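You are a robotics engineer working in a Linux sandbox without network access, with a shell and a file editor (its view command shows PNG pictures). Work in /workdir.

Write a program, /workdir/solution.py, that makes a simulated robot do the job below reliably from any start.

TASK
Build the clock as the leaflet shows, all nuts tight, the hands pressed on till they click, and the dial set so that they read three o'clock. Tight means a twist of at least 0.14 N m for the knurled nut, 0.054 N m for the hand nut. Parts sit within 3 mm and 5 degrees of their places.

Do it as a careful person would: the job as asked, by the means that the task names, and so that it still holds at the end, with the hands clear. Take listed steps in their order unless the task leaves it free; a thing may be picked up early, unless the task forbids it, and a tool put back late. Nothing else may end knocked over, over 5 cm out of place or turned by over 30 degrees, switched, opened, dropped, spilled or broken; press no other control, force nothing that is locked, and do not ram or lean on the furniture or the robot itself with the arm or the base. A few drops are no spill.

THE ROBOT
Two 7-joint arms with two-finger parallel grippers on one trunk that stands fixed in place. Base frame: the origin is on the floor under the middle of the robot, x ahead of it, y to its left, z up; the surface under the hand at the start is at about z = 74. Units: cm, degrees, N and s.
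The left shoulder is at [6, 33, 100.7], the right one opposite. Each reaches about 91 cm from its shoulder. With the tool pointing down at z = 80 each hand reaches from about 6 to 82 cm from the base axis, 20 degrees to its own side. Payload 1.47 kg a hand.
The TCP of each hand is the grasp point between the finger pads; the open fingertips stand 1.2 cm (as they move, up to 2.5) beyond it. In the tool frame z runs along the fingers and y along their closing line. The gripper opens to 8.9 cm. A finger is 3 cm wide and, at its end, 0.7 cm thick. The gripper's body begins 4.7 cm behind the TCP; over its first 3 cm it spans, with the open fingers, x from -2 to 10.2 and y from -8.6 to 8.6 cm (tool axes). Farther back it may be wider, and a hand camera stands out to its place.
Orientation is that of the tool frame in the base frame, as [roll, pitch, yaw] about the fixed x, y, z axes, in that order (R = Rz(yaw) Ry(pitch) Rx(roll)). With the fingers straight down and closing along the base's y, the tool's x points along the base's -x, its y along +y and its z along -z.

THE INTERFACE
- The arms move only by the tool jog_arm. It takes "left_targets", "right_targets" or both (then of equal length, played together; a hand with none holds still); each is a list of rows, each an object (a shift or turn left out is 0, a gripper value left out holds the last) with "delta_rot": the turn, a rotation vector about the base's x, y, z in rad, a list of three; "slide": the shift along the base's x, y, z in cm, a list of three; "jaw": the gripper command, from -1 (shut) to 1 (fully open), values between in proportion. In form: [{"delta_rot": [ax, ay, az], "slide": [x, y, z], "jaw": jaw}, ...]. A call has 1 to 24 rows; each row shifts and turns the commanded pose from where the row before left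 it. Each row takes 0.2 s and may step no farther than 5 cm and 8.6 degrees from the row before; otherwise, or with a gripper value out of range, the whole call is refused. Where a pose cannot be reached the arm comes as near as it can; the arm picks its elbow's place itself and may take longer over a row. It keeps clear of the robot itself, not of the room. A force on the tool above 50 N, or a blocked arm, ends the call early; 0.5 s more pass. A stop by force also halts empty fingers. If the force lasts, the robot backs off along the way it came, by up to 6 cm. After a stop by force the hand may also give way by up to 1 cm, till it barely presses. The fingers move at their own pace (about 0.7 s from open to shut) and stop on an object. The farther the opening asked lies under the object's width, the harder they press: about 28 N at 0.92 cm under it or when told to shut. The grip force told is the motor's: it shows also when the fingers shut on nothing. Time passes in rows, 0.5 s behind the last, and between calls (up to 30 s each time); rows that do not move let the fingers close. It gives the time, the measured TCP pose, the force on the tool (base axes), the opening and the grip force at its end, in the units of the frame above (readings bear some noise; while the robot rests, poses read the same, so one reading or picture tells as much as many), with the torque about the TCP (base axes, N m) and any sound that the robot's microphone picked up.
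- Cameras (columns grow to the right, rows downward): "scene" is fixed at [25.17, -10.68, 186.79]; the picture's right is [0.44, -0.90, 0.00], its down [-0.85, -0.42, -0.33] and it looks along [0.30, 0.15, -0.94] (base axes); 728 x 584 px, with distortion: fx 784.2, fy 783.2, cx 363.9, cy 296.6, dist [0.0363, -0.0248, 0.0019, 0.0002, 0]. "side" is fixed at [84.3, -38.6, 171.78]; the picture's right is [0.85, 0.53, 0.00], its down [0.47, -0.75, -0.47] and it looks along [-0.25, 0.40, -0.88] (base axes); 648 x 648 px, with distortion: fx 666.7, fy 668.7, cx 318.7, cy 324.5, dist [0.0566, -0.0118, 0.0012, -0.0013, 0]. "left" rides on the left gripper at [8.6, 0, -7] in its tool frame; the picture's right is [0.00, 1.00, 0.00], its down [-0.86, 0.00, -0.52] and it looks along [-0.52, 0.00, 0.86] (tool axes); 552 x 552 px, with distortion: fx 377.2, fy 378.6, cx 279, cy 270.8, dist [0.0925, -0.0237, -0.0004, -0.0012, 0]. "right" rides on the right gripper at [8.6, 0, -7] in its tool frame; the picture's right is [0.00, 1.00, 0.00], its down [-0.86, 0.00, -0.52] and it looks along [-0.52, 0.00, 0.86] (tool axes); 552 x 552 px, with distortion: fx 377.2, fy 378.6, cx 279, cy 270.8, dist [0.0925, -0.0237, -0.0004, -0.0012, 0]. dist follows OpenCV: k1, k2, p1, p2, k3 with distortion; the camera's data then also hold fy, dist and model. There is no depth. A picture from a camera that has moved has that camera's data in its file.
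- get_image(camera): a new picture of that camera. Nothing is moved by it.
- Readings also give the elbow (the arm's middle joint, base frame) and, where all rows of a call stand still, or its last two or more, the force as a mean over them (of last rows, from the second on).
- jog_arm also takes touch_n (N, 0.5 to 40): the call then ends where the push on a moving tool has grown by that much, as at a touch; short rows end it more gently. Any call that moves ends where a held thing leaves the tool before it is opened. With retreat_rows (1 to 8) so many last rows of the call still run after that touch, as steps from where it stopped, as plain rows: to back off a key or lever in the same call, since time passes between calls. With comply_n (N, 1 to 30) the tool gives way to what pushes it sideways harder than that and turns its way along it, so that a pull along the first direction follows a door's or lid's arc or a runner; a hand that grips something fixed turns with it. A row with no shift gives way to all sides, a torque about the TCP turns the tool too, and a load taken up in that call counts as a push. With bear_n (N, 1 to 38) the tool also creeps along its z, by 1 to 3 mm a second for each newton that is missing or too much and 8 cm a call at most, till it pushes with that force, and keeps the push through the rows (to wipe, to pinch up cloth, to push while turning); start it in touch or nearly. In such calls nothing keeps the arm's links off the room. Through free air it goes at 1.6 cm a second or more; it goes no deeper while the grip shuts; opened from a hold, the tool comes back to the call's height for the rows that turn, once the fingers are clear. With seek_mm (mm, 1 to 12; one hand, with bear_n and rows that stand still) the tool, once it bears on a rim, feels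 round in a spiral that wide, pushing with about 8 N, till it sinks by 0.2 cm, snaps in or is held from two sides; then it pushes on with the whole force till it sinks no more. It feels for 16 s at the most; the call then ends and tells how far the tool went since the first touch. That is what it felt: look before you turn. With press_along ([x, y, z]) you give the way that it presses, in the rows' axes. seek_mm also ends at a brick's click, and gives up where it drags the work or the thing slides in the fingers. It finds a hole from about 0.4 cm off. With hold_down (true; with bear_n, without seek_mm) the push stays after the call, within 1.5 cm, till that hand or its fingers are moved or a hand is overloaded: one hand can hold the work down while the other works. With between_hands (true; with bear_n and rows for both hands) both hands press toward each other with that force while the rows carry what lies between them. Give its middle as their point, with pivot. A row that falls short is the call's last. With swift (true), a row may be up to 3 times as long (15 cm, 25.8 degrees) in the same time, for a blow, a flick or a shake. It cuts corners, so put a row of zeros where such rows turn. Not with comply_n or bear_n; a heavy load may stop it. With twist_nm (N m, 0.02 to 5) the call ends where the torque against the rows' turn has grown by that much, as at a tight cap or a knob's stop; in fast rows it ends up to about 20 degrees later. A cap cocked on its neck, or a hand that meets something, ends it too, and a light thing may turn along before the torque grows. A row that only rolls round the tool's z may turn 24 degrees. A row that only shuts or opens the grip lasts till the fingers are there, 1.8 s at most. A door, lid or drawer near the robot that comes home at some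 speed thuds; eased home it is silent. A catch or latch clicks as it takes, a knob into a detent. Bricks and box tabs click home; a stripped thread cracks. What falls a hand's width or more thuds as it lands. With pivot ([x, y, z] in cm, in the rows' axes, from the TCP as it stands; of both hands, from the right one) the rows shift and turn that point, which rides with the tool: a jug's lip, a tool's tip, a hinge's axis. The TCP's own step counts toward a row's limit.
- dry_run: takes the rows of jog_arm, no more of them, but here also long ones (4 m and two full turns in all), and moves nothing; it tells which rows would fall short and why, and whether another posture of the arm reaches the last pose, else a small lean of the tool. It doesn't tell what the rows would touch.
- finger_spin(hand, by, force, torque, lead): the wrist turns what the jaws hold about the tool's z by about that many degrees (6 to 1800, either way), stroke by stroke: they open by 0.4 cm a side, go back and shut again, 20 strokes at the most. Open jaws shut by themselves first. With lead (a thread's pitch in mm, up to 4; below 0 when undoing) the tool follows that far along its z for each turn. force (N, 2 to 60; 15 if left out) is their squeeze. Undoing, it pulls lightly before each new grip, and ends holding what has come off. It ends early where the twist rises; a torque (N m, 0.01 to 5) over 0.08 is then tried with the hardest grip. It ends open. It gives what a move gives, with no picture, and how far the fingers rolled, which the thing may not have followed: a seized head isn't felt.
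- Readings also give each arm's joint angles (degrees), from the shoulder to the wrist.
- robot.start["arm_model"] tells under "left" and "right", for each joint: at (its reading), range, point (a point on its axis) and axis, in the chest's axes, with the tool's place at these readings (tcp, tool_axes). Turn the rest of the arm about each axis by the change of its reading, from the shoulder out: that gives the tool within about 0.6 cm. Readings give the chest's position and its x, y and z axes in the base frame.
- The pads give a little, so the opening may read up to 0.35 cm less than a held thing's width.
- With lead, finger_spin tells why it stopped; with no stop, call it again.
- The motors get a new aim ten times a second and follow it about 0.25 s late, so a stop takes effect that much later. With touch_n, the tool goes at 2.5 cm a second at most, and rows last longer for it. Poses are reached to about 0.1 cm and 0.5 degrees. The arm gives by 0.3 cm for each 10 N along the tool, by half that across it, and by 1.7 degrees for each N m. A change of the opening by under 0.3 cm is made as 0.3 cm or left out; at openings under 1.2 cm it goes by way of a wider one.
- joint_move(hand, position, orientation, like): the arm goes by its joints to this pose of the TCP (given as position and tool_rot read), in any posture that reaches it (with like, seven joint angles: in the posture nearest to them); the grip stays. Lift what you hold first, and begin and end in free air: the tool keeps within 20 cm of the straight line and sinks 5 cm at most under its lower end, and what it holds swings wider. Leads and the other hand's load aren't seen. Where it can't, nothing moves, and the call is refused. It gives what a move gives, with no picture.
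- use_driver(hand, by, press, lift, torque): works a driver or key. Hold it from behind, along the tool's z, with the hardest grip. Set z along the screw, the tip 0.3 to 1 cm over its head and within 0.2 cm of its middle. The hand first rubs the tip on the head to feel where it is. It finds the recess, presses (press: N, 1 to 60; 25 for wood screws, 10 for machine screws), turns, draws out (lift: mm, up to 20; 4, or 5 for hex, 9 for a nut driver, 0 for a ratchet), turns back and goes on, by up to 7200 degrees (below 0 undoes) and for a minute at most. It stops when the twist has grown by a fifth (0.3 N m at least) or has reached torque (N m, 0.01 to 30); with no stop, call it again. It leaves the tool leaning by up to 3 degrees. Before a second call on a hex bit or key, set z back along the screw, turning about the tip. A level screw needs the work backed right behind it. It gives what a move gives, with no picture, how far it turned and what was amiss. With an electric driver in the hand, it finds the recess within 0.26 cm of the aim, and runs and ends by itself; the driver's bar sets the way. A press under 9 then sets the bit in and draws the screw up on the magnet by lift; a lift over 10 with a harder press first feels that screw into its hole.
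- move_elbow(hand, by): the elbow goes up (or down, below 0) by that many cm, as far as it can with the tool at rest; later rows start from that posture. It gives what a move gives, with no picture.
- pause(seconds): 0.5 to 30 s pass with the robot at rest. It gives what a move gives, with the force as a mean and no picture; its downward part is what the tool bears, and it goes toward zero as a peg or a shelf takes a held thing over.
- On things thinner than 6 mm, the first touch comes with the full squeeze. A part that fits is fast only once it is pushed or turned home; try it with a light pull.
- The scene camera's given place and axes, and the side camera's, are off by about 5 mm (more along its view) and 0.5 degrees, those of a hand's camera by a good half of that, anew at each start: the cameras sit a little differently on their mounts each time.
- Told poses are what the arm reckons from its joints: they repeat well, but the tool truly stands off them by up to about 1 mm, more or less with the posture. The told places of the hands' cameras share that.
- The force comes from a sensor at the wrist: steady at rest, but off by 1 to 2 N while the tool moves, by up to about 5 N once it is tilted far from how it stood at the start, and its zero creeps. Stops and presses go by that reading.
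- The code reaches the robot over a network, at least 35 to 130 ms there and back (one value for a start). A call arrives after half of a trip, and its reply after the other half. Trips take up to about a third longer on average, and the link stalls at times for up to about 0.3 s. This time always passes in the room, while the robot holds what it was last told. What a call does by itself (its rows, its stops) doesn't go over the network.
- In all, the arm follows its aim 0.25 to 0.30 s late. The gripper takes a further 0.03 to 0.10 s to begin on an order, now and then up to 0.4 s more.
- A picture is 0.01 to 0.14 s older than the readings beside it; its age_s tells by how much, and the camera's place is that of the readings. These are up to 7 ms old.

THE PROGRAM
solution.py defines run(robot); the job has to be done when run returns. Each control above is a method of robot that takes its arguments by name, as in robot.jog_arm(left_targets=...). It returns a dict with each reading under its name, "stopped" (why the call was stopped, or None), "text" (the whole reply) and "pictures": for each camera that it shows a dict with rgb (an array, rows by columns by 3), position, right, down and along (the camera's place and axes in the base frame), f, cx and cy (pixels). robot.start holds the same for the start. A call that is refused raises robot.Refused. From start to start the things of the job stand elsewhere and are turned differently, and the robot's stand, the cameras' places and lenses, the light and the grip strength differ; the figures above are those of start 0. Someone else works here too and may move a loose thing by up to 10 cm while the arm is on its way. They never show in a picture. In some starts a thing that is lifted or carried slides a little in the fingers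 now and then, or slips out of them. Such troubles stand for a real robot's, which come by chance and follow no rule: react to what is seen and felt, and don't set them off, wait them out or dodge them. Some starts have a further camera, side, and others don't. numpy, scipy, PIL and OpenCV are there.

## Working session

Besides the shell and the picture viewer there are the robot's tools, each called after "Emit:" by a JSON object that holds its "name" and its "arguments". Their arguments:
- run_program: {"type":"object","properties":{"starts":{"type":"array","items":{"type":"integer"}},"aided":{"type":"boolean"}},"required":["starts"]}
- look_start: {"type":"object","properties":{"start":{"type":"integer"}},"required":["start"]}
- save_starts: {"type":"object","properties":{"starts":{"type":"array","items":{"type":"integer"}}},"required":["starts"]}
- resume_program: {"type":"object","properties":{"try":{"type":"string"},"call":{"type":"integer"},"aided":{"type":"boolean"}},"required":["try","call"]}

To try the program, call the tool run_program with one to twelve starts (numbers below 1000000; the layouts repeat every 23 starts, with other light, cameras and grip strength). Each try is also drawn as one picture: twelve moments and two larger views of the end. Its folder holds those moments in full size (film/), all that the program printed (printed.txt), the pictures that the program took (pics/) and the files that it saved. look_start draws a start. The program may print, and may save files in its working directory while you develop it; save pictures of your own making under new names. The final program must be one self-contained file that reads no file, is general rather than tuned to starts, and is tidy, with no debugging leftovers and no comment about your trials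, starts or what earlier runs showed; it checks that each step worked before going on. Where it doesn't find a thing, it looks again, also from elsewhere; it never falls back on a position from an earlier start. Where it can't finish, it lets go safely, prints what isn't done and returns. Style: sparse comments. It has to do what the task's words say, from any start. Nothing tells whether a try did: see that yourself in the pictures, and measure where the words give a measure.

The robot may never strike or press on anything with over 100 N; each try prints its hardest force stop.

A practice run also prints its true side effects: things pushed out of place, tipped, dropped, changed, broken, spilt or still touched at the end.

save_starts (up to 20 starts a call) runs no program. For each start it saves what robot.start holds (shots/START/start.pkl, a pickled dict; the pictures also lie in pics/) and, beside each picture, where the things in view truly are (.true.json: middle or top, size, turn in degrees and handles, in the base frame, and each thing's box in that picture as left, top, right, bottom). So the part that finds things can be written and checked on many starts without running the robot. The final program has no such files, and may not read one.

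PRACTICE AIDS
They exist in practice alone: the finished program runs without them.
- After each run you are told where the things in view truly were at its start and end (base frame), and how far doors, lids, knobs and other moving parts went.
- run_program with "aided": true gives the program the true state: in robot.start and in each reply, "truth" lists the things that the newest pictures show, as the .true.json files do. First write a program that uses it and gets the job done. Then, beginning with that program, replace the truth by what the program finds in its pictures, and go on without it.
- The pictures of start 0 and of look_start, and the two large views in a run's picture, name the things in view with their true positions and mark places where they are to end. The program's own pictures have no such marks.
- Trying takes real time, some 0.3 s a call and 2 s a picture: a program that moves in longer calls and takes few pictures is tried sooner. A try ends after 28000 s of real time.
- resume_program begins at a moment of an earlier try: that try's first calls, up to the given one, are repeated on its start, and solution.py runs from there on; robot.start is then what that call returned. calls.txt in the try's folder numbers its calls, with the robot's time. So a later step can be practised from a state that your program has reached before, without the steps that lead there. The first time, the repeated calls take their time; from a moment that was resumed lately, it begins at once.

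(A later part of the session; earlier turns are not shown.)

```bash
cd /workdir/dev; cat src/g_job.py
```

```text
# ---------------------------------------------------------------- the job

@dataclass
class Step:
    """A part's place on the plinth. Heights are those of its foot."""
    kind: str
    at: tuple
    entry: float        # just over its pin
    rest: float         # where it stops when it is put on
    seat: float = None  # where it ends after screwing or pressing
    lead: float = 0
    torque: float = 0

    def __post_init__(self):
        self.seat = self.seat or self.rest


@dataclass
class Plan:
    cost: float
    thing: Thing
    arm: Arm
    grip: Grip
    hold: np.ndarray    # the tool's pose in the part's frame
    direct: bool        # whether the part can be fitted with this hold

    @property
    def tool(self):
        return self.thing.pose @ self.hold

    def load(self):
        return Load(self.thing.kind, inverse(self.hold), grip=self.grip, origin=self.tool)


def nut_step(at, stud_top):
    return Step("knurled nut", at, stud_top, stud_top - 0.63, stud_top - 1.22, 1.0, 0.22)


STEPS = [Step(kind, at, 11.5 if at == CENTRE_PIN else 6.6, 2.5) for kind, at in PINS.items()] + [
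    Step("front plate", CENTRE_PIN, 11.5, 6.8),
    nut_step(PILLARS[0], 8.4), nut_step(PILLARS[1], 8.4),
    Step("bell", BELL_PILLAR, 6.3, 4.6), nut_step(BELL_PILLAR, 7.65),
    Step("chapter ring", CENTRE_PIN, 8.5, 8.0),
    Step("hour hand", CENTRE_PIN, 11.5, 8.7, 8.5), Step("minute hand", CENTRE_PIN, 11.5, 9.7, 9.5),
    Step("hand nut", CENTRE_PIN, 11.5, 11.05, 10.55, 0.8, 0.11),
]
OVER_PINS = 12.7
TRIES = 12


class Workshop:
    """What is where on the table, and the plans that follow from it."""

    def __init__(self, robot):
        self.arms = [Arm(robot, side) for side in ("left", "right")]
        self.todo = list(STEPS)
        self.plinth = self.ground = None
        self.loose, self.fitted, self.doubts, self.misses = [], [], [], []
        self.handled, self.brought = set(), False
        self.was_bare = as_map(np.zeros(len(CELLS), bool))

    def other(self, arm):
        return self.arms[arm is self.arms[0]]

    def built(self):
        return [Thing(thing.kind, self.plinth.pose @ thing.pose) for thing in self.fitted]

    def large(self):
        return [self.plinth] + [thing for thing in self.loose if thing.kind in LARGE]

    def clutter(self, but=None):
        things = [self.plinth, *self.built(), *(thing for thing in self.loose if thing is not but)]
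        return np.vstack([self.ground.low] + [thing.cloud() for thing in things])

    def obstacles(self, near=None, but=None):
        cloud = np.vstack([self.ground.bulky, self.clutter(but)])
        return cloud if near is None else cloud[np.linalg.norm(cloud[:, :2] - near[:2], axis=1) < 34]

    def goal(self, step, height, yaw=0):
        return self.plinth.pose @ shift(*step.at, height) @ turn(Z, yaw)

    def in_place(self, thing, step):
        x, y, z = (inverse(self.goal(step, 0)) @ thing.pose)[:3, 3]
        leaning = np.radians(tilt(thing.pose)) * thing.shape.radius > 0.4
        return np.hypot(x, y) < 0.45 and step.seat - 0.5 < z < step.rest + 0.3 and not leaning

    # -------- looking

    def survey(self, variant):
        """Looks at the whole table from above with both hands, each time from slightly other places."""
        near, far, inner = ((42, 73, 9), (37, 66, 3), (48, 71, 15))[variant % 3]
        for arm in sorted(self.arms, key=lambda arm: -abs(arm.pose[1, 3])):
            arm.park()
        views = []
        for arm in self.arms:
            arm.grip(OPEN)
            ys = np.linspace(arm.home[1, 3], np.sign(arm.home[1, 3]) * inner, 3)
            pictures = [arm.picture()]
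            for x, y in [(near, y) for y in ys[1:]] + [(far, y) for y in ys[::-1]]:
                arm.swing(arm.lookout(x, y))
                pictures.append(arm.picture())
            arm.swing(arm.home)
            if arm.mount is None:
                arm.green = table_colour(pictures)
                mount, score = camera_mount(pictures, arm.green)
                arm.mount = mount if score > 0.5 else CAMERA
            views += [arm.view(picture) for picture in pictures]
        self.find_plinth(views)
        clock = [self.plinth] + self.built()
        within_reach = np.any([arm.may_reach(CELLS) for arm in self.arms], 0)
        self.loose = take_stock([step.kind for step in self.todo], views, clock, self.doubts, self.handled,
                                within_reach, self.was_bare)
        self.ground = Ground(views, clock + self.loose)
        self.was_bare |= self.ground.bare
        table = CELLS[morph(self.was_bare, cv2.MORPH_OPEN, 3).ravel()]
        for arm in self.arms:
            arm.edges = np.array([table.min(0), table.max(0)])

    def find_plinth(self, views):
        poses = [thing.pose for thing in search("plinth", views, [], keep=2)[:1]]
        if self.fitted:
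            poses = [pose @ turn(Z, 180 * (pose[:3, 0] @ self.plinth.pose[:3, 0] < 0)) for pose in poses]
            poses.append(self.plinth.pose)
        fits = [fit_clock(pose, self.fitted, min(views, key=lambda view: apart(view.pose, pose))) for pose in poses]
        if not fits or max(thing.score for thing in fits) < SEEN:
            raise Setback("the plinth is not to be seen")
        self.plinth = max(fits, key=Thing.credit)

    def track_plinth(self, view, load=None):
        found = fit_clock(self.plinth.pose, self.fitted, view, load)
        if found.score < SEEN:
            raise Setback("the plinth is not where it was")
        self.plinth = found

    def close_views(self, arm, thing):
        """A picture from where the hand stands; of a puzzling thing, before it one with the hand rolled aside."""
        views, start = [], arm.pose
        if thing.puzzling:
            sides = [np.array([start @ turn(Z, roll) for roll in range(way, 10 * way, way)]) for way in (10, -10)]
            boxes, cloud = swept_boxes(OPEN, OPEN), self.obstacles(thing.middle)
            free = [poses[np.isfinite(tool_costs(arm, self.other(arm), poses, [], boxes, cloud).cumsum())] for poses in sides]
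            for pose in max(free, key=len)[-1:]:
                arm.go(pose)
                views.append(arm.look())
                arm.go(start)
        return views + [arm.look()]

    def track(self, thing, views, first):
        """Measures a loose part anew and tells whether it lies as before."""
        kind, toppled = thing.kind, tilt(thing.pose) > 25
        tops = [None] if thing.astray else tops_under(kind, thing.middle, self.large())
        found = settle(kind, thing.pose, views, tops, 0.6)
        if first and kind not in LARGE:
            found = likeliest([found, identify(kind, found.pose, views, tops)], views)
        if first and found.score < SURE:
            found = likeliest([found, *search_nearby(found, views)], views)
        if kind in NUTS and found.pose[2, 2] * (1 if collar_shows(found, views) else -1) > 0.9:
            found = settle(kind, flipped(kind, found.pose, views[-1]), views, tops, 0.6)
        last = windows(thing.shape, found.pose, views[-1:])
        score = min(found.score, 1.6 * agreement(thing.shape, found.pose[None], last, 0.1)[0])
        least = 0.27 if toppled or thing.astray or not first else 0.4
        if score < least - 0.06 * min(2, sum(thing.resembles(doubt) for doubt in self.doubts)):
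            self.doubts.append(thing)
            raise Setback(f"the {kind} is not where it was seen")
        shifted = np.linalg.norm(found.middle - thing.middle)
        turned = np.degrees(np.linalg.norm(rotation_between(thing.pose, found.pose)))
        thing.pose, thing.score, thing.astray = found.pose, found.score, found.astray
        if kind not in LARGE:
            self.ground.explain(thing)
        return shifted < 1.0 and turned < 10

    def search_clock(self, step):
        """Looks closely for a part that has come to lie somewhere on the clock, and returns it or None."""
        arm = min(self.arms, key=lambda arm: np.linalg.norm(arm.shoulder - self.plinth.pose[:2, 3]))
        self.other(arm).park()
        views = []
        for x, y, _ in apply(self.plinth.pose, [(-8, 3, 0), (0, -6, 0), (8, 3, 0)]):
            arm.swing(arm.lookout(min(x, 72), y, 106))
            views.append(arm.look())
            self.track_plinth(views[-1])
        return search_astray(step.kind, views, [self.plinth] + self.built(), self.doubts)

    def inspect(self, view, step, yaw, height):
        """How the part sits in its place, in the plinth's frame; None if it is not to be seen there."""
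        shape, goal = SHAPES[step.kind], self.goal(step, height, yaw)
        views = windows(shape, goal, [view])
        if not views:
            return None
        if step.kind in POINTERS:
            goal = best_yaw(shape, goal, views, np.arange(-180, 180, 2), 0.1)
        ring = step.kind == "chapter ring"
        spread = (0.1, 0.1, 0.25 if ring else 0.1, 0, 0, shape.period and 2)
        pose, score = fit(shape, goal, views, spread, grains_for(step.kind, goal, views, 0.6))
        least = {"chapter ring": 0.45, "centre wheel": 0.12}.get(step.kind, SEEN + 0.1 * (step.kind in POINTERS))
        if score < least or ring and (pose - goal)[2, 3] > 0.27:
            return None
        return Thing(step.kind, inverse(self.plinth.pose) @ pose, score)

    # -------- planning

    def fitting_costs(self, arm, step, tools, but=None):
        grip, axis = GRIPS[step.kind], self.goal(step, 0)[:3, 3]
        cloud = self.obstacles(axis, but)
        cloud = cloud[np.linalg.norm(cloud[:, :2] - axis[:2], axis=1) > 0.85]
        beside = [shift(z=OVER_PINS - step.seat) @ tools]
        costs = tool_costs(arm, self.other(arm), tools, beside, swept_boxes(grip.width, grip.width + 0.9), cloud)
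        cameras = (tools @ CAMERA)[:, :2, 3]
        return costs + np.linalg.norm(cameras - self.plinth.pose[:2, 3], axis=1) / 12

    def picking_costs(self, arm, thing, grip, holds):
        tools = thing.pose @ holds
        leans = np.degrees(np.arccos(np.clip(-tools[:, 2, 2], -1, 1)))
        costs, use = np.full(len(holds), np.inf), leans < (72 if thing.kind == "bell" else 62)
        beside = [tools[use] @ shift(z=-POISED), shift(z=LIFT) @ tools[use]]
        costs[use] = tool_costs(arm, self.other(arm), tools[use], beside, swept_boxes(grip.width, grip.opening),
                                self.obstacles(thing.middle, but=thing))
        for miss in self.misses:
            costs += 4 * ((np.linalg.norm(tools[:, :3, 3] - miss[:3, 3], axis=1) < 1.5)
                          & (np.sum(tools[:, :3, :3] * miss[:3, :3], axis=(1, 2)) > 2.8))
        return costs + leans / 30 + 0.2 * (apart(arm.pose, arm.home) < 1)

    def direct_costs(self, arm, step, thing, holds):
        """The cost of fitting the part with each hold."""
        period, pitches = thing.shape.period, pitches_of(holds)
        costs, use = np.full(len(holds), np.inf), np.abs(pitches) <= GRIPS[step.kind].steepest
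        for yaw in range(0, 360, period or 360):
            tools = self.goal(step, step.seat, yaw) @ holds[use]
            costs[use] = np.minimum(costs[use], self.fitting_costs(arm, step, tools, thing))
        if not period:
            costs = np.repeat(costs.reshape(-1, AZIMUTHS).min(1), AZIMUTHS)
        return costs + np.abs(pitches) / 8

    def plan_pick(self, thing, step, cramped=False):
        """A grasp that also fits the part if there is one, else one that puts it down in a better way; or None."""
        families = [] if cramped else [grasps(thing)]
        if cramped or tilt(thing.pose) > 25:
            families += pinches(thing, cramped)
        plans = []
        for arm in self.arms:
            for grip, holds, costs in families:
                costs = costs + self.picking_costs(arm, thing, grip, holds)
                if grip is GRIPS[thing.kind]:
                    direct = costs + self.direct_costs(arm, step, thing, holds)
                    plans.append(Plan(direct.min(), thing, arm, grip, holds[direct.argmin()], True))
                holds, costs = holds[np.isfinite(costs)], costs[np.isfinite(costs)]
                pitches = pitches_of(holds)
                costs += (14 if grip.offset else 7) + releases(thing.kind, grip, holds)[:, 0, 0] + np.abs(pitches) / 30
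                for pitch in set(pitches):
                    best = np.where(pitches == pitch, costs, np.inf).argmin()
                    plans.append(Plan(costs[best], thing, arm, grip, holds[best], False))
        for plan in sorted(plans, key=lambda plan: plan.cost):
            if np.isfinite(plan.cost) and (plan.direct or next(self.rests(plan.arm, step, plan.load(), thing), None) is not None):
                return plan
        return None if cramped else self.plan_pick(thing, step, True)

    def plan_fit(self, arm, step):
        """The yaw on the plinth at which the held part is best put on, or None."""
        grip, load = GRIPS[step.kind], arm.held
        if load.grip is not grip or abs(load.pitch) > grip.steepest + 4:
            return None
        yaws = np.arange(0, 360, load.shape.period or 10)
        tools = np.array([self.goal(step, step.seat, yaw) for yaw in yaws]) @ inverse(load.pose)
        costs = self.fitting_costs(arm, step, tools) - 0.2 * tools[:, :3, 0] @ arm.pose[:3, 0]
        return yaws[costs.argmin()] if np.isfinite(costs.min()) else None

    def rests(self, arm, step, load, but=None):
        """Yields tool poses for putting a held part on the bare table, as upright as may be and in easy reach."""
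        cloud, target = self.obstacles(but=but), self.goal(step, 0)[:2, 3]
        bare = self.ground.bare & (height_map(cloud) == TABLE)
        room = cv2.distanceTransform(np.pad(bare, 1).astype(np.uint8), cv2.DIST_L2, 3)[1:-1, 1:-1]
        fitter = min(self.arms, key=lambda arm: np.linalg.norm(arm.shoulder - target))
        cells = CELLS[(room.ravel() > 2) & (CELLS % 3 == 0).all(1) & (np.abs(CELLS[:, 1]) < 45)]
        distances = np.linalg.norm(cells - fitter.shoulder, axis=1)
        awkward = np.maximum(0, np.abs(distances - 47) - 10) / 4 + np.linalg.norm(cells - target, axis=1) / 40
        boxes = swept_boxes(load.grip.width, load.grip.opening)
        for trouble, lean, height in releases(load.kind, load.grip, inverse(load.pose)[None])[0]:
            base = shift(*-apply(aimed(0, lean), load.middle)[:2], height) @ aimed(0, lean)
            tools = np.tile([turn(Z, yaw) @ base for yaw in range(0, 360, 30)], (len(cells), 1, 1))
            tools[:, :2, 3] += np.repeat(cells, 12, 0)
            outline = apply(load.pose, load.shape.cloud[::len(load.shape.cloud) // 60 + 1])
            margins = room[cell_index(outline @ tools[:, :3, :3].transpose(0, 2, 1) + tools[:, None, :3, 3])].min(1)
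            costs = np.repeat(awkward, 12) + np.maximum(0, (8 if trouble > 10 else 6) - margins) / 2
            costs -= 0.15 * np.sum(tools[:, :3, :3] * load.origin[:3, :3], axis=(1, 2))
            order = np.argsort(costs, kind="stable")
            order = order[(margins[order] > 1.5) & (np.repeat(distances, 12)[order] < 66)]
< truncated lines 288-411 >
...tep=1.2)
        # A part that hangs on the fingers by its disc or its arms comes off here, not on the way.
        boxes = swept_boxes(load.grip.width, OPEN)
        if np.isfinite(tool_costs(arm, self.other(arm), arm.pose[None], [], boxes, self.obstacles(tool[:3, 3]))[0]):
            arm.grip(OPEN)
        pose = tool @ load.pose
        self.loose.append(Thing(load.kind, shift(*pose[:2, 3], TABLE) @ turn(Z, heading(pose)), 0.5))
        return tilt(pose) <= STEADY[load.kind]

    def let_go(self, arm, opening):
        arm.held = None
        arm.grip(opening)

    def draw_near(self):
        """Slides the plinth a little by its long pin if a pillar stands too far off for an upright hand."""
        pillars = apply(self.plinth.pose, at_height([*PILLARS, BELL_PILLAR], 0))[:, :2]

        def farthest(slide):
            return np.min([np.linalg.norm(pillars + slide - arm.shoulder, axis=1) for arm in self.arms], 0).max()

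        slides = [slide for length in (1.5, 2.5, 3.5, 4.3) for slide in spokes(24)[:, :2] * length
                  if farthest(slide) < UPRIGHT_REACH - 0.5]
        if farthest(0) < UPRIGHT_REACH or not slides or len(self.todo) < 4:
            return
        around = cKDTree(np.vstack([self.ground.low, self.ground.bulky] + [thing.cloud() for thing in self.loose])[:, :2])
        foot = self.plinth.pieces()[0][:, :2]
        slide = max(slides, key=lambda slide: min(2.5, around.query(foot + slide)[0].min()) - np.linalg.norm(slide) / 4)
        grip, pin = Grip(0.48, 8.9, 11), apply(self.plinth.pose, (*CENTRE_PIN, 0))
        arm = min(self.arms, key=lambda arm: np.linalg.norm(arm.shoulder - pin[:2]))
        facing = np.degrees(np.arctan2(*(arm.shoulder - pin[:2])[::-1]))
        hold = shift(*CENTRE_PIN, grip.low + tip(grip.width)) @ aimed(facing + 90 - heading(self.plinth.pose))
        self.other(arm).park()
        arm.travel(shift(z=5) @ self.plinth.pose @ hold, opening=4.0)
        self.track_plinth(arm.look())
        held = self.close_on(arm, self.plinth.pose @ hold, grip)
        if held:
            arm.glide(shift(*slide) @ arm.pose, step=0.3, touch_n=20)
        arm.grip(4.0)
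        arm.go(shift(z=5) @ arm.pose)
        self.survey(0)

    # -------- putting a part on

    def aim(self, arm, step, yaw, height):
        return self.goal(step, height, yaw) @ inverse(arm.held.pose)

    def height(self, arm):
        return (inverse(self.plinth.pose) @ arm.pose @ arm.held.pose)[2, 3]

    def lower(self, arm, step):
        """Lets the part down its pin under a light push; tells whether it got to its rest."""
        ring = step.kind == "chapter ring"
        push = {"bear_n": 3 if ring else 4, "press_along": [0, 0, -1]}
        remedies = ["seek"] * 2 if step.lead else ["circle" if ring else "seek", "wiggle"] * 2
        gap = self.height(arm) - step.rest
        # A nut sinks so little that its height counts only once it has felt round for the stud.
        enough = -np.inf if step.lead else 0.2
        for _ in range(18):
            arm.jog([{}] * int(np.clip(6 * gap + 3, 3, 24)), comply_n=2, **push)
            before, gap = gap, self.height(arm) - step.rest
            if gap < -0.5:
                return False
            if before - gap > 0.12:
                continue
            if gap > 0.2 or step.lead and len(remedies) < 2:
                self.recheck(arm)
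                gap = self.height(arm) - step.rest
            if gap < enough:
                return True
            if not remedies:
                break
            remedy, enough = remedies.pop(0), 0.26 if step.lead else 0.35
            if remedy == "seek" and (step.lead or gap > step.entry - step.rest - 0.45):
                if "held from two sides" not in str(arm.jog([{}] * 3, seek_mm=3, **push)):
                    enough = 0.22
            elif remedy == "circle":
                spiral = np.vstack([spokes(11) * 0.1, spokes(11) * 0.2, [0, 0, 0]])
                arm.jog([jog_row(slide) for slide in np.diff(spiral, axis=0, prepend=0)], comply_n=2.5, **push)
            else:
                swing = Z * np.radians(0.5 if step.kind in LARGE else 2.0)
                pivot = (arm.pose @ arm.held.pose)[:3, 3] - arm.pose[:3, 3]
                rows = [jog_row(0 * Z, way * swing) for way in [1] * 4 + [-1] * 8 + [1] * 4]
                arm.jog(rows, comply_n=2, pivot=pivot.tolist(), **push)
            gap = self.height(arm) - step.rest
        return False

    def put_on(self, arm, step, yaw):
        """Puts the held part on its pin and keeps hold of it."""
        self.carry(arm, self.aim(arm, step, yaw, OVER_PINS))
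        self.brought = True
        for _ in range(2):
            self.track_plinth(self.recheck(arm), arm.held)
            arm.go(self.aim(arm, step, yaw, OVER_PINS))
            if step.entry < OVER_PINS - 2:
                arm.go(self.aim(arm, step, yaw, step.entry + 0.9), step=1.0, touch_n=6)
                self.track_plinth(self.recheck(arm), arm.held)
            arm.go(self.aim(arm, step, yaw, step.entry + 0.8), self.aim(arm, step, yaw, step.entry + 0.25), step=0.4)
            if self.lower(arm, step):
                # The part on its pin tells more exactly than any picture where the plinth stands.
                error = (arm.pose @ arm.held.pose - self.goal(step, 0))[:2, 3]
                self.plinth.pose = shift(*error) @ self.plinth.pose
                return
            if not arm.lift(step.entry + 1.2 - self.height(arm), 0.4, comply_n=2):
                # What would lift the clock is on its pin.
                arm.jog([{}] * 5, bear_n=4, comply_n=2, press_along=[0, 0, -1])
                return
            arm.go(shift(z=OVER_PINS - self.height(arm)) @ arm.pose)
        raise Setback(f"the {step.kind} does not go onto its pin")

    def place(self, step):
        """Fetches a part and puts it on; returns the arm, its hold of the part, and the part's yaw on the plinth."""
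        for _ in range(5):
            arm = self.pick(step)
            if (yaw := self.plan_fit(arm, step)) is not None:
                hold = inverse(arm.held.pose)
                self.put_on(arm, step, yaw)
                return arm, hold, yaw
            if not self.set_down(arm, step):
                self.survey(0)
        raise Setback(f"no grasp was found with which the {step.kind} can be fitted")

    def feel_for(self, step):
        """Like place, for a part that is in its place already; None if the fingers do not find it there."""
        grip, holds, costs = grasps(Thing(step.kind, self.goal(step, step.rest)))
        holds, costs = holds[pitches_of(holds) == 0], costs[pitches_of(holds) == 0]
        options = [(costs + self.fitting_costs(arm, step, self.goal(step, step.seat) @ holds), arm) for arm in self.arms]
        costs, arm = min(options, key=lambda option: option[0].min())
        if not np.isfinite(costs.min()):
            return None
        hold = holds[costs.argmin()]
        self.other(arm).park()
        arm.travel(self.goal(step, OVER_PINS) @ hold, opening=4.5 + grip.offset / 2)
        self.track_plinth(arm.look())
        arm.go(self.goal(step, OVER_PINS) @ hold, opening=grip.width + 1.0)
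        if self.close_on(arm, self.goal(step, step.rest) @ hold, grip):
            return arm, hold, 0
        self.withdraw(arm, step)
        return None

    def withdraw(self, arm, step):
        """Opens the fingers, lifts them over the pins and takes a picture."""
        opening, top = GRIPS[step.kind].width + 0.9, self.plinth.pose[2, 3] + OVER_PINS + 3.5
        self.let_go(arm, max(opening, arm.read("opening")))
        arm.go(shift(z=2.0) @ arm.pose, step=0.8)
        arm.go(shift(z=max(2.0, top - arm.pose[2, 3])) @ arm.pose, opening=max(4.5, opening))
        return arm.look()

    # -------- making it fast

    def screw(self, arm, step, hold):
        """Runs the nut down till the twist has risen to the torque wanted."""
        self.let_go(arm, GRIPS[step.kind].width + 0.8)
        spot = frame(self.goal(step, step.rest)[:3, 3]) @ turn(Z, heading(arm.pose @ inverse(hold)))
        arm.glide(spot @ shift(*-hold[:2, 3]) @ hold, step=0.3, touch_n=5)
        rolled = 0
        while rolled < 360 * (10 * (step.rest - step.seat) / step.lead + 2):
            stopped = arm.command("finger_spin", hand=arm.side, by=1100, lead=step.lead, torque=step.torque)
            rolled += max(90, abs(arm.reply["fingers rolled"]))
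            if "torque" in str(stopped):
                return
            if stopped:
                break
        raise Setback(f"the {step.kind} does not come tight")

    def true_up(self, arm, step, hold, view, height, within):
        """Turns a part on its pin till it points as the leaflet shows."""
        grip = GRIPS[step.kind]
        for allowed in np.linspace(within, within + 1.4, 8):
            if (seen := self.inspect(view, step, 0, height)) is None:
                break
            error = wrap(heading(seen.pose))
            if abs(error) < allowed:
                return
            # The fingers keep clear of the arms or the blade, and of as much of the clock as they can.
            turned = np.clip(error, -40, 40)
            start = self.goal(step, height + 0.03, turned)
            arm.go(shift(z=3.5) @ start @ hold, opening=grip.width + 0.9)
            if not self.close_on(arm, start @ hold, grip):
                break
            arm.go(*(start @ turn(Z, -turned * share) @ hold for share in (0.25, 0.5, 0.75, 1)))
            view = self.withdraw(arm, step)
        raise Setback(f"the {step.kind} does not point the right way")

    def press(self, arm, step):
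        """Presses a hand home with the fingertips on its boss; tells whether it clicked."""
        gap = 0.75
        x, y = arm.pose[:2, 0]
        boss = frame(self.goal(step, step.rest + 1.0)[:3, 3]) @ aimed(np.degrees(np.arctan2(y, x))) @ shift(z=-tip(gap))
        arm.go(shift(z=3.2) @ boss, opening=1.5)
        arm.go(shift(z=0.4) @ boss, step=1.0)
        arm.grip(gap)
        for force in (8, 16, 24, 32, 38, None):
            if force:
                arm.jog([{}] * 5, bear_n=force, comply_n=3)
            else:
                arm.jog([jog_row(-0.06 * Z)] * 4 + [{}] * 2)
            if clicked := "snap" in str(arm.reply.get("heard")):
                break
        arm.glide(shift(z=0.5 + 0.07 * max(0, arm.read("force")[2])) @ arm.pose, step=0.5, comply_n=3)
        return clicked

    def is_fast(self, arm, step, hold):
        """Tries a hand with a light pull."""
        tool = self.goal(step, step.seat + 0.1) @ hold
        arm.go(shift(z=3.5) @ tool, opening=GRIPS[step.kind].width + 0.9)
        if not self.close_on(arm, tool, GRIPS[step.kind]):
            return False
        resists = arm.glide(shift(z=0.5) @ tool, step=0.05, touch_n=3) is not None
        arm.glide(tool, step=0.1, touch_n=6)
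        return resists

    def perform(self, step, placed):
        arm, hold, yaw = placed
        if step.lead:
            self.screw(arm, step, hold)
        view = self.withdraw(arm, step)
        if step.kind in POINTERS:
            self.true_up(arm, step, hold, view, step.rest, 1.4)
        elif not self.inspect(view, step, yaw, step.seat) and (step.kind == "chapter ring" or not step.lead):
            if step.kind == "chapter ring" or not (placed := self.feel_for(step)):
                raise Setback(f"the {step.kind} is not in its place")
            self.withdraw(placed[0], step)
        if step.seat < step.rest and not step.lead:
            fast = self.press(arm, step)
            view = self.withdraw(arm, step)
            if not fast:
                fast = self.is_fast(arm, step, hold)
                view = self.withdraw(arm, step)
            if not fast:
                raise Setback(f"the {step.kind} does not click home")
            self.true_up(arm, step, hold, view, step.seat, 2.8)
        self.fitted.append(Thing(step.kind, shift(*step.at, step.seat) @ turn(Z, yaw)))

    # -------- the whole

    def clear_hands(self, step):
        for arm in self.arms:
            if arm.held:
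                self.set_down(arm, step)
            elif arm.mount is not None and arm.pose[2, 3] < CRUISE - 3:
                arm.grip(min(OPEN, arm.read("opening") + 1.0))
                arm.glide(arm.pose @ shift(z=-LIFT), step=1.0)

    def start_over(self, step, setbacks):
        """Takes stock anew. If the part may be on the clock, looks there, and takes hold of it if it is in its place."""
        self.clear_hands(step)
        self.survey(max(0, setbacks - 1))
        self.draw_near()
        wanted = sum(other.kind == step.kind for other in self.todo)
        weakest = sorted([thing.credit() for thing in self.loose if thing.kind == step.kind] + [0] * wanted)[-wanted]
        if not (self.brought or step.kind in self.handled and weakest < SURE):
            return None
        found = self.search_clock(step)
        there = found and self.in_place(found, step)
        astray = found and not there and found.credit() > weakest
        doubtful = max(weakest, found.credit() if astray else 0) < SURE
        placed = self.feel_for(step) if there or doubtful and (self.brought or not weakest) else None
        self.brought = placed is not None
        if astray and not placed:
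            self.loose = [thing for thing in self.loose if thing.kind != found.kind
                          or np.linalg.norm(thing.middle - found.middle) > found.shape.radius] + [found]
        return placed

    def leave(self, step):
        """Frees and parks both hands; a part that cannot be carried off is lowered where it is."""
        for attempt in range(4):
            try:
                for arm in self.arms:
                    if arm.held and attempt > 1:
                        arm.glide(shift(z=TABLE - arm.pose[2, 3]) @ arm.pose, step=0.4, touch_n=4)
                        self.let_go(arm, arm.held.grip.opening)
                self.clear_hands(step)
                for arm in self.arms:
                    arm.park()
                return
            except (Setback, ValueError) as setback:
                print(f"setback: {setback}")

    def build(self):
        setbacks = 0
        while self.todo and setbacks < TRIES:
            step = self.todo[0]
            try:
                placed = self.start_over(step, setbacks) if setbacks or self.plinth is None else None
                self.perform(step, placed or self.place(step))
                print(f"fitted the {step.kind}")
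                self.todo.pop(0)
                setbacks, self.brought = 0, False
            except (Setback, ValueError) as setback:    # the latter: a fit that had nothing in sight
                print(f"setback: {setback}")
                setbacks += 1
        self.leave(step)
        print("not done: " + ", ".join(step.kind for step in self.todo) if self.todo else "the clock is built")


def run(robot):
    Job(robot).build()
```

```bash
cd /workdir/dev; sed -n 286,414p src/g_job.py
```

```text
            order = np.argsort(costs, kind="stable")
            order = order[(margins[order] > 1.5) & (np.repeat(distances, 12)[order] < 66)]
            for batch in np.array_split(order[:720], 6):
                beside = [shift(z=LIFT) @ tools[batch], tools[batch] @ shift(z=-LIFT)]
                total = costs[batch] + tool_costs(arm, self.other(arm), tools[batch], beside, boxes, cloud)
                yield from (tools[batch[i]] for i in np.argsort(total)[:4] if np.isfinite(total[i]))


class Job(Workshop):
    """The moves that build the clock."""

    # -------- a part in the fingers

    def gauge(self, arm, view, leaning=False):
        """Measures how the part sits in the fingers."""
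        load = arm.held
        pose = view.tool @ load.pose
        across = np.cross(view.tool[:3, 1], pose[:3, 2])
        across /= np.linalg.norm(across)
        axes = frame(apply(view.tool, (0, 0, tip(load.grip.width) - 0.5)),
                     np.c_[across, np.cross(pose[:3, 2], across), pose[:3, 2]])
        views = windows(load.shape, pose, [view])
        spin, sway = load.shape.period and 1.0, 4 if load.grip.high - load.grip.low < 0.8 else 1
        spread = (0.2, 0.1, 0.1, sway, 3, 2 * spin) if leaning else (0.12, 0.05, 0, 0, 0, 1.5 * spin)
        grains = grains_for(load.kind, pose, views, 1.0)[-3:]
        pose, load.score = fit(load.shape, pose, views, spread, grains, axes)
        if load.kind == "chapter ring" and abs(off := numerals_off(pose, view)) > 3.5:
            pose, load.score = fit(load.shape, pose @ turn(Z, off), views, (0.1, 0.1, 0, 0, 0, 1), grains[-2:])
        load.pose = load.gauged = inverse(view.tool) @ pose
        load.view = view

    def recheck(self, arm):
        """Takes a picture, and allows for it if the part has slid or turned in the fingers."""
        load, view = arm.held, arm.look()
        shape, grip = load.shape, load.grip
        slide, likeness = slide_between(shape, load.gauged, load.view, view, max(0.6, grip.high - grip.low))
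        if likeness > 0.35:
            load.pose = inverse(view.tool) @ shift(z=-slide * (abs(slide) > 0.12)) @ view.tool @ load.gauged
        pose = view.tool @ load.pose
        views = windows(shape, pose, [view])
        grains = grains_for(load.kind, pose, views, 1.0)[-3:]
        spread = (0.15, 0.05, 0.15, 3, 5, shape.period and (3 if load.kind in LARGE else 8))
        turned, score = fit(shape, pose, views, spread, grains, view.tool @ shift(z=tip(grip.width) - 0.5))
        if score > max(0.45, agreement(shape, pose[None], views, grains[-1])[0] + 0.22):
            load.pose = load.gauged = inverse(view.tool) @ turned
            load.view = view
        return view

    def pick(self, step):
        """Takes up a loose part for this step and returns the arm that holds it."""
        things = [thing for thing in self.loose if thing.kind == step.kind]
        if not things:
            self.doubts = [doubt for doubt in self.doubts if doubt.kind != step.kind]
            raise Setback(f"no {step.kind} is to be seen")
        for _ in range(4):
            plans = [plan for thing in things if (plan := self.plan_pick(thing, step))]
            if not plans:
                self.doubts += things
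                raise Setback(f"the {step.kind} cannot be grasped where it lies")
            plan = min(plans, key=lambda plan: plan.cost - 8 * plan.thing.credit())
            self.other(plan.arm).park()
            plan.arm.travel(plan.arm.standing_back(plan.tool), opening=OPEN)
            views = self.close_views(plan.arm, plan.thing)
            if self.track(plan.thing, views, True):
                plan.arm.go(plan.tool @ shift(z=-POISED), opening=plan.grip.opening)
                if self.track(plan.thing, views + [plan.arm.look()], False) and plan.arm.reach([plan.tool])[0][0]:
                    self.grasp(plan)
                    return plan.arm
            things = [plan.thing]
        raise Setback(f"the {step.kind} does not lie still")

    def close_on(self, arm, tool, grip):
        """Goes in along the tool and shuts the fingers; tells whether something of the right width is between them."""
        arm.go(tool @ shift(z=-3.5))
        arm.glide(tool, step=0.7, touch_n=7)
        return apart(arm.pose, tool) < 0.45 and abs(arm.grip(0) - grip.width) < 0.4

    def grasp(self, plan):
        arm, thing, lean = plan.arm, plan.thing, tilt(plan.thing.pose)
        # A flat ring on the bare table is caught only by fingertips that brush the table.
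        flat = thing.kind == "chapter ring" and thing.pose[2, 3] < TABLE + 0.2
        if not self.close_on(arm, shift(z=-0.17 * flat) @ plan.tool, plan.grip):
            self.misses.append(plan.tool)
            raise Setback(f"the fingers missed the {thing.kind}")
        self.loose.remove(thing)
        self.handled.add(thing.kind)
        arm.held = plan.load()
        arm.held.pose = shift(z=(inverse(arm.pose) @ plan.tool)[2, 3]) @ arm.held.pose
        if lean < 25:
            self.gauge(arm, arm.look(), lean > 1)
        else:
            arm.held.gauged, arm.held.view = arm.held.pose, arm.look()
        # On the clock, other parts may overhang the fingers.
        way = Z / 8 - plan.tool[:3, 2] if thing.astray and plan.tool[2, 2] > -0.95 else Z
        if not arm.lift(LIFT if way is Z else POISED + 1, 1.0, way):
            arm.glide(plan.tool, step=0.5, touch_n=15)
            self.let_go(arm, plan.grip.opening)
            self.doubts.append(thing)
            raise Setback(f"the {thing.kind} is caught on something")

    def carry(self, arm, *goals):
        """Takes the held part to the first of the goals that has a low way, else over the top to the first of all."""
        clutter = self.clutter()
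        for goal in goals:
            if (path := low_path(arm, self.other(arm), goal, clutter, self.ground)) is not None:
                if not arm.follow(path):
                    break
                arm.go(goal, step=2.0)
                return goal
        arm.travel(goals[0])
        return goals[0]

    def set_down(self, arm, step):
        """Puts the held part on a free spot of the table, or else back where it lay; tells whether it stands."""
        load = arm.held
        for _ in range(3):
            rests = list(islice(self.rests(arm, step, load), 8)) or [load.origin]
            alike = [rest for rest in rests if abs(rest[2, 2] - rests[0][2, 2]) < 0.01]
            tool = shift(z=-LIFT) @ self.carry(arm, *(shift(z=LIFT) @ rest for rest in alike))
            arm.glide(shift(z=1.2) @ tool, step=0.8, touch_n=5)
            arm.glide(shift(z=-0.15) @ tool, step=0.2, touch_n=3.5)
            if arm.pose[2, 3] < tool[2, 3] + 1.1:
                break
            self.ground.bare[as_map(np.linalg.norm(CELLS - tool[:2, 3], axis=1) < 5)] = False
        self.let_go(arm, load.grip.opening)
        arm.go(shift(z=0.15) @ arm.pose, shift(z=0.15) @ arm.pose @ shift(z=-LIFT), step=1.2)
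        # A part that hangs on the fingers by its disc or its arms comes off here, not on the way.
        boxes = swept_boxes(load.grip.width, OPEN)
        if np.isfinite(tool_costs(arm, self.other(arm), arm.pose[None], [], boxes, self.obstacles(tool[:3, 3]))[0]):
```

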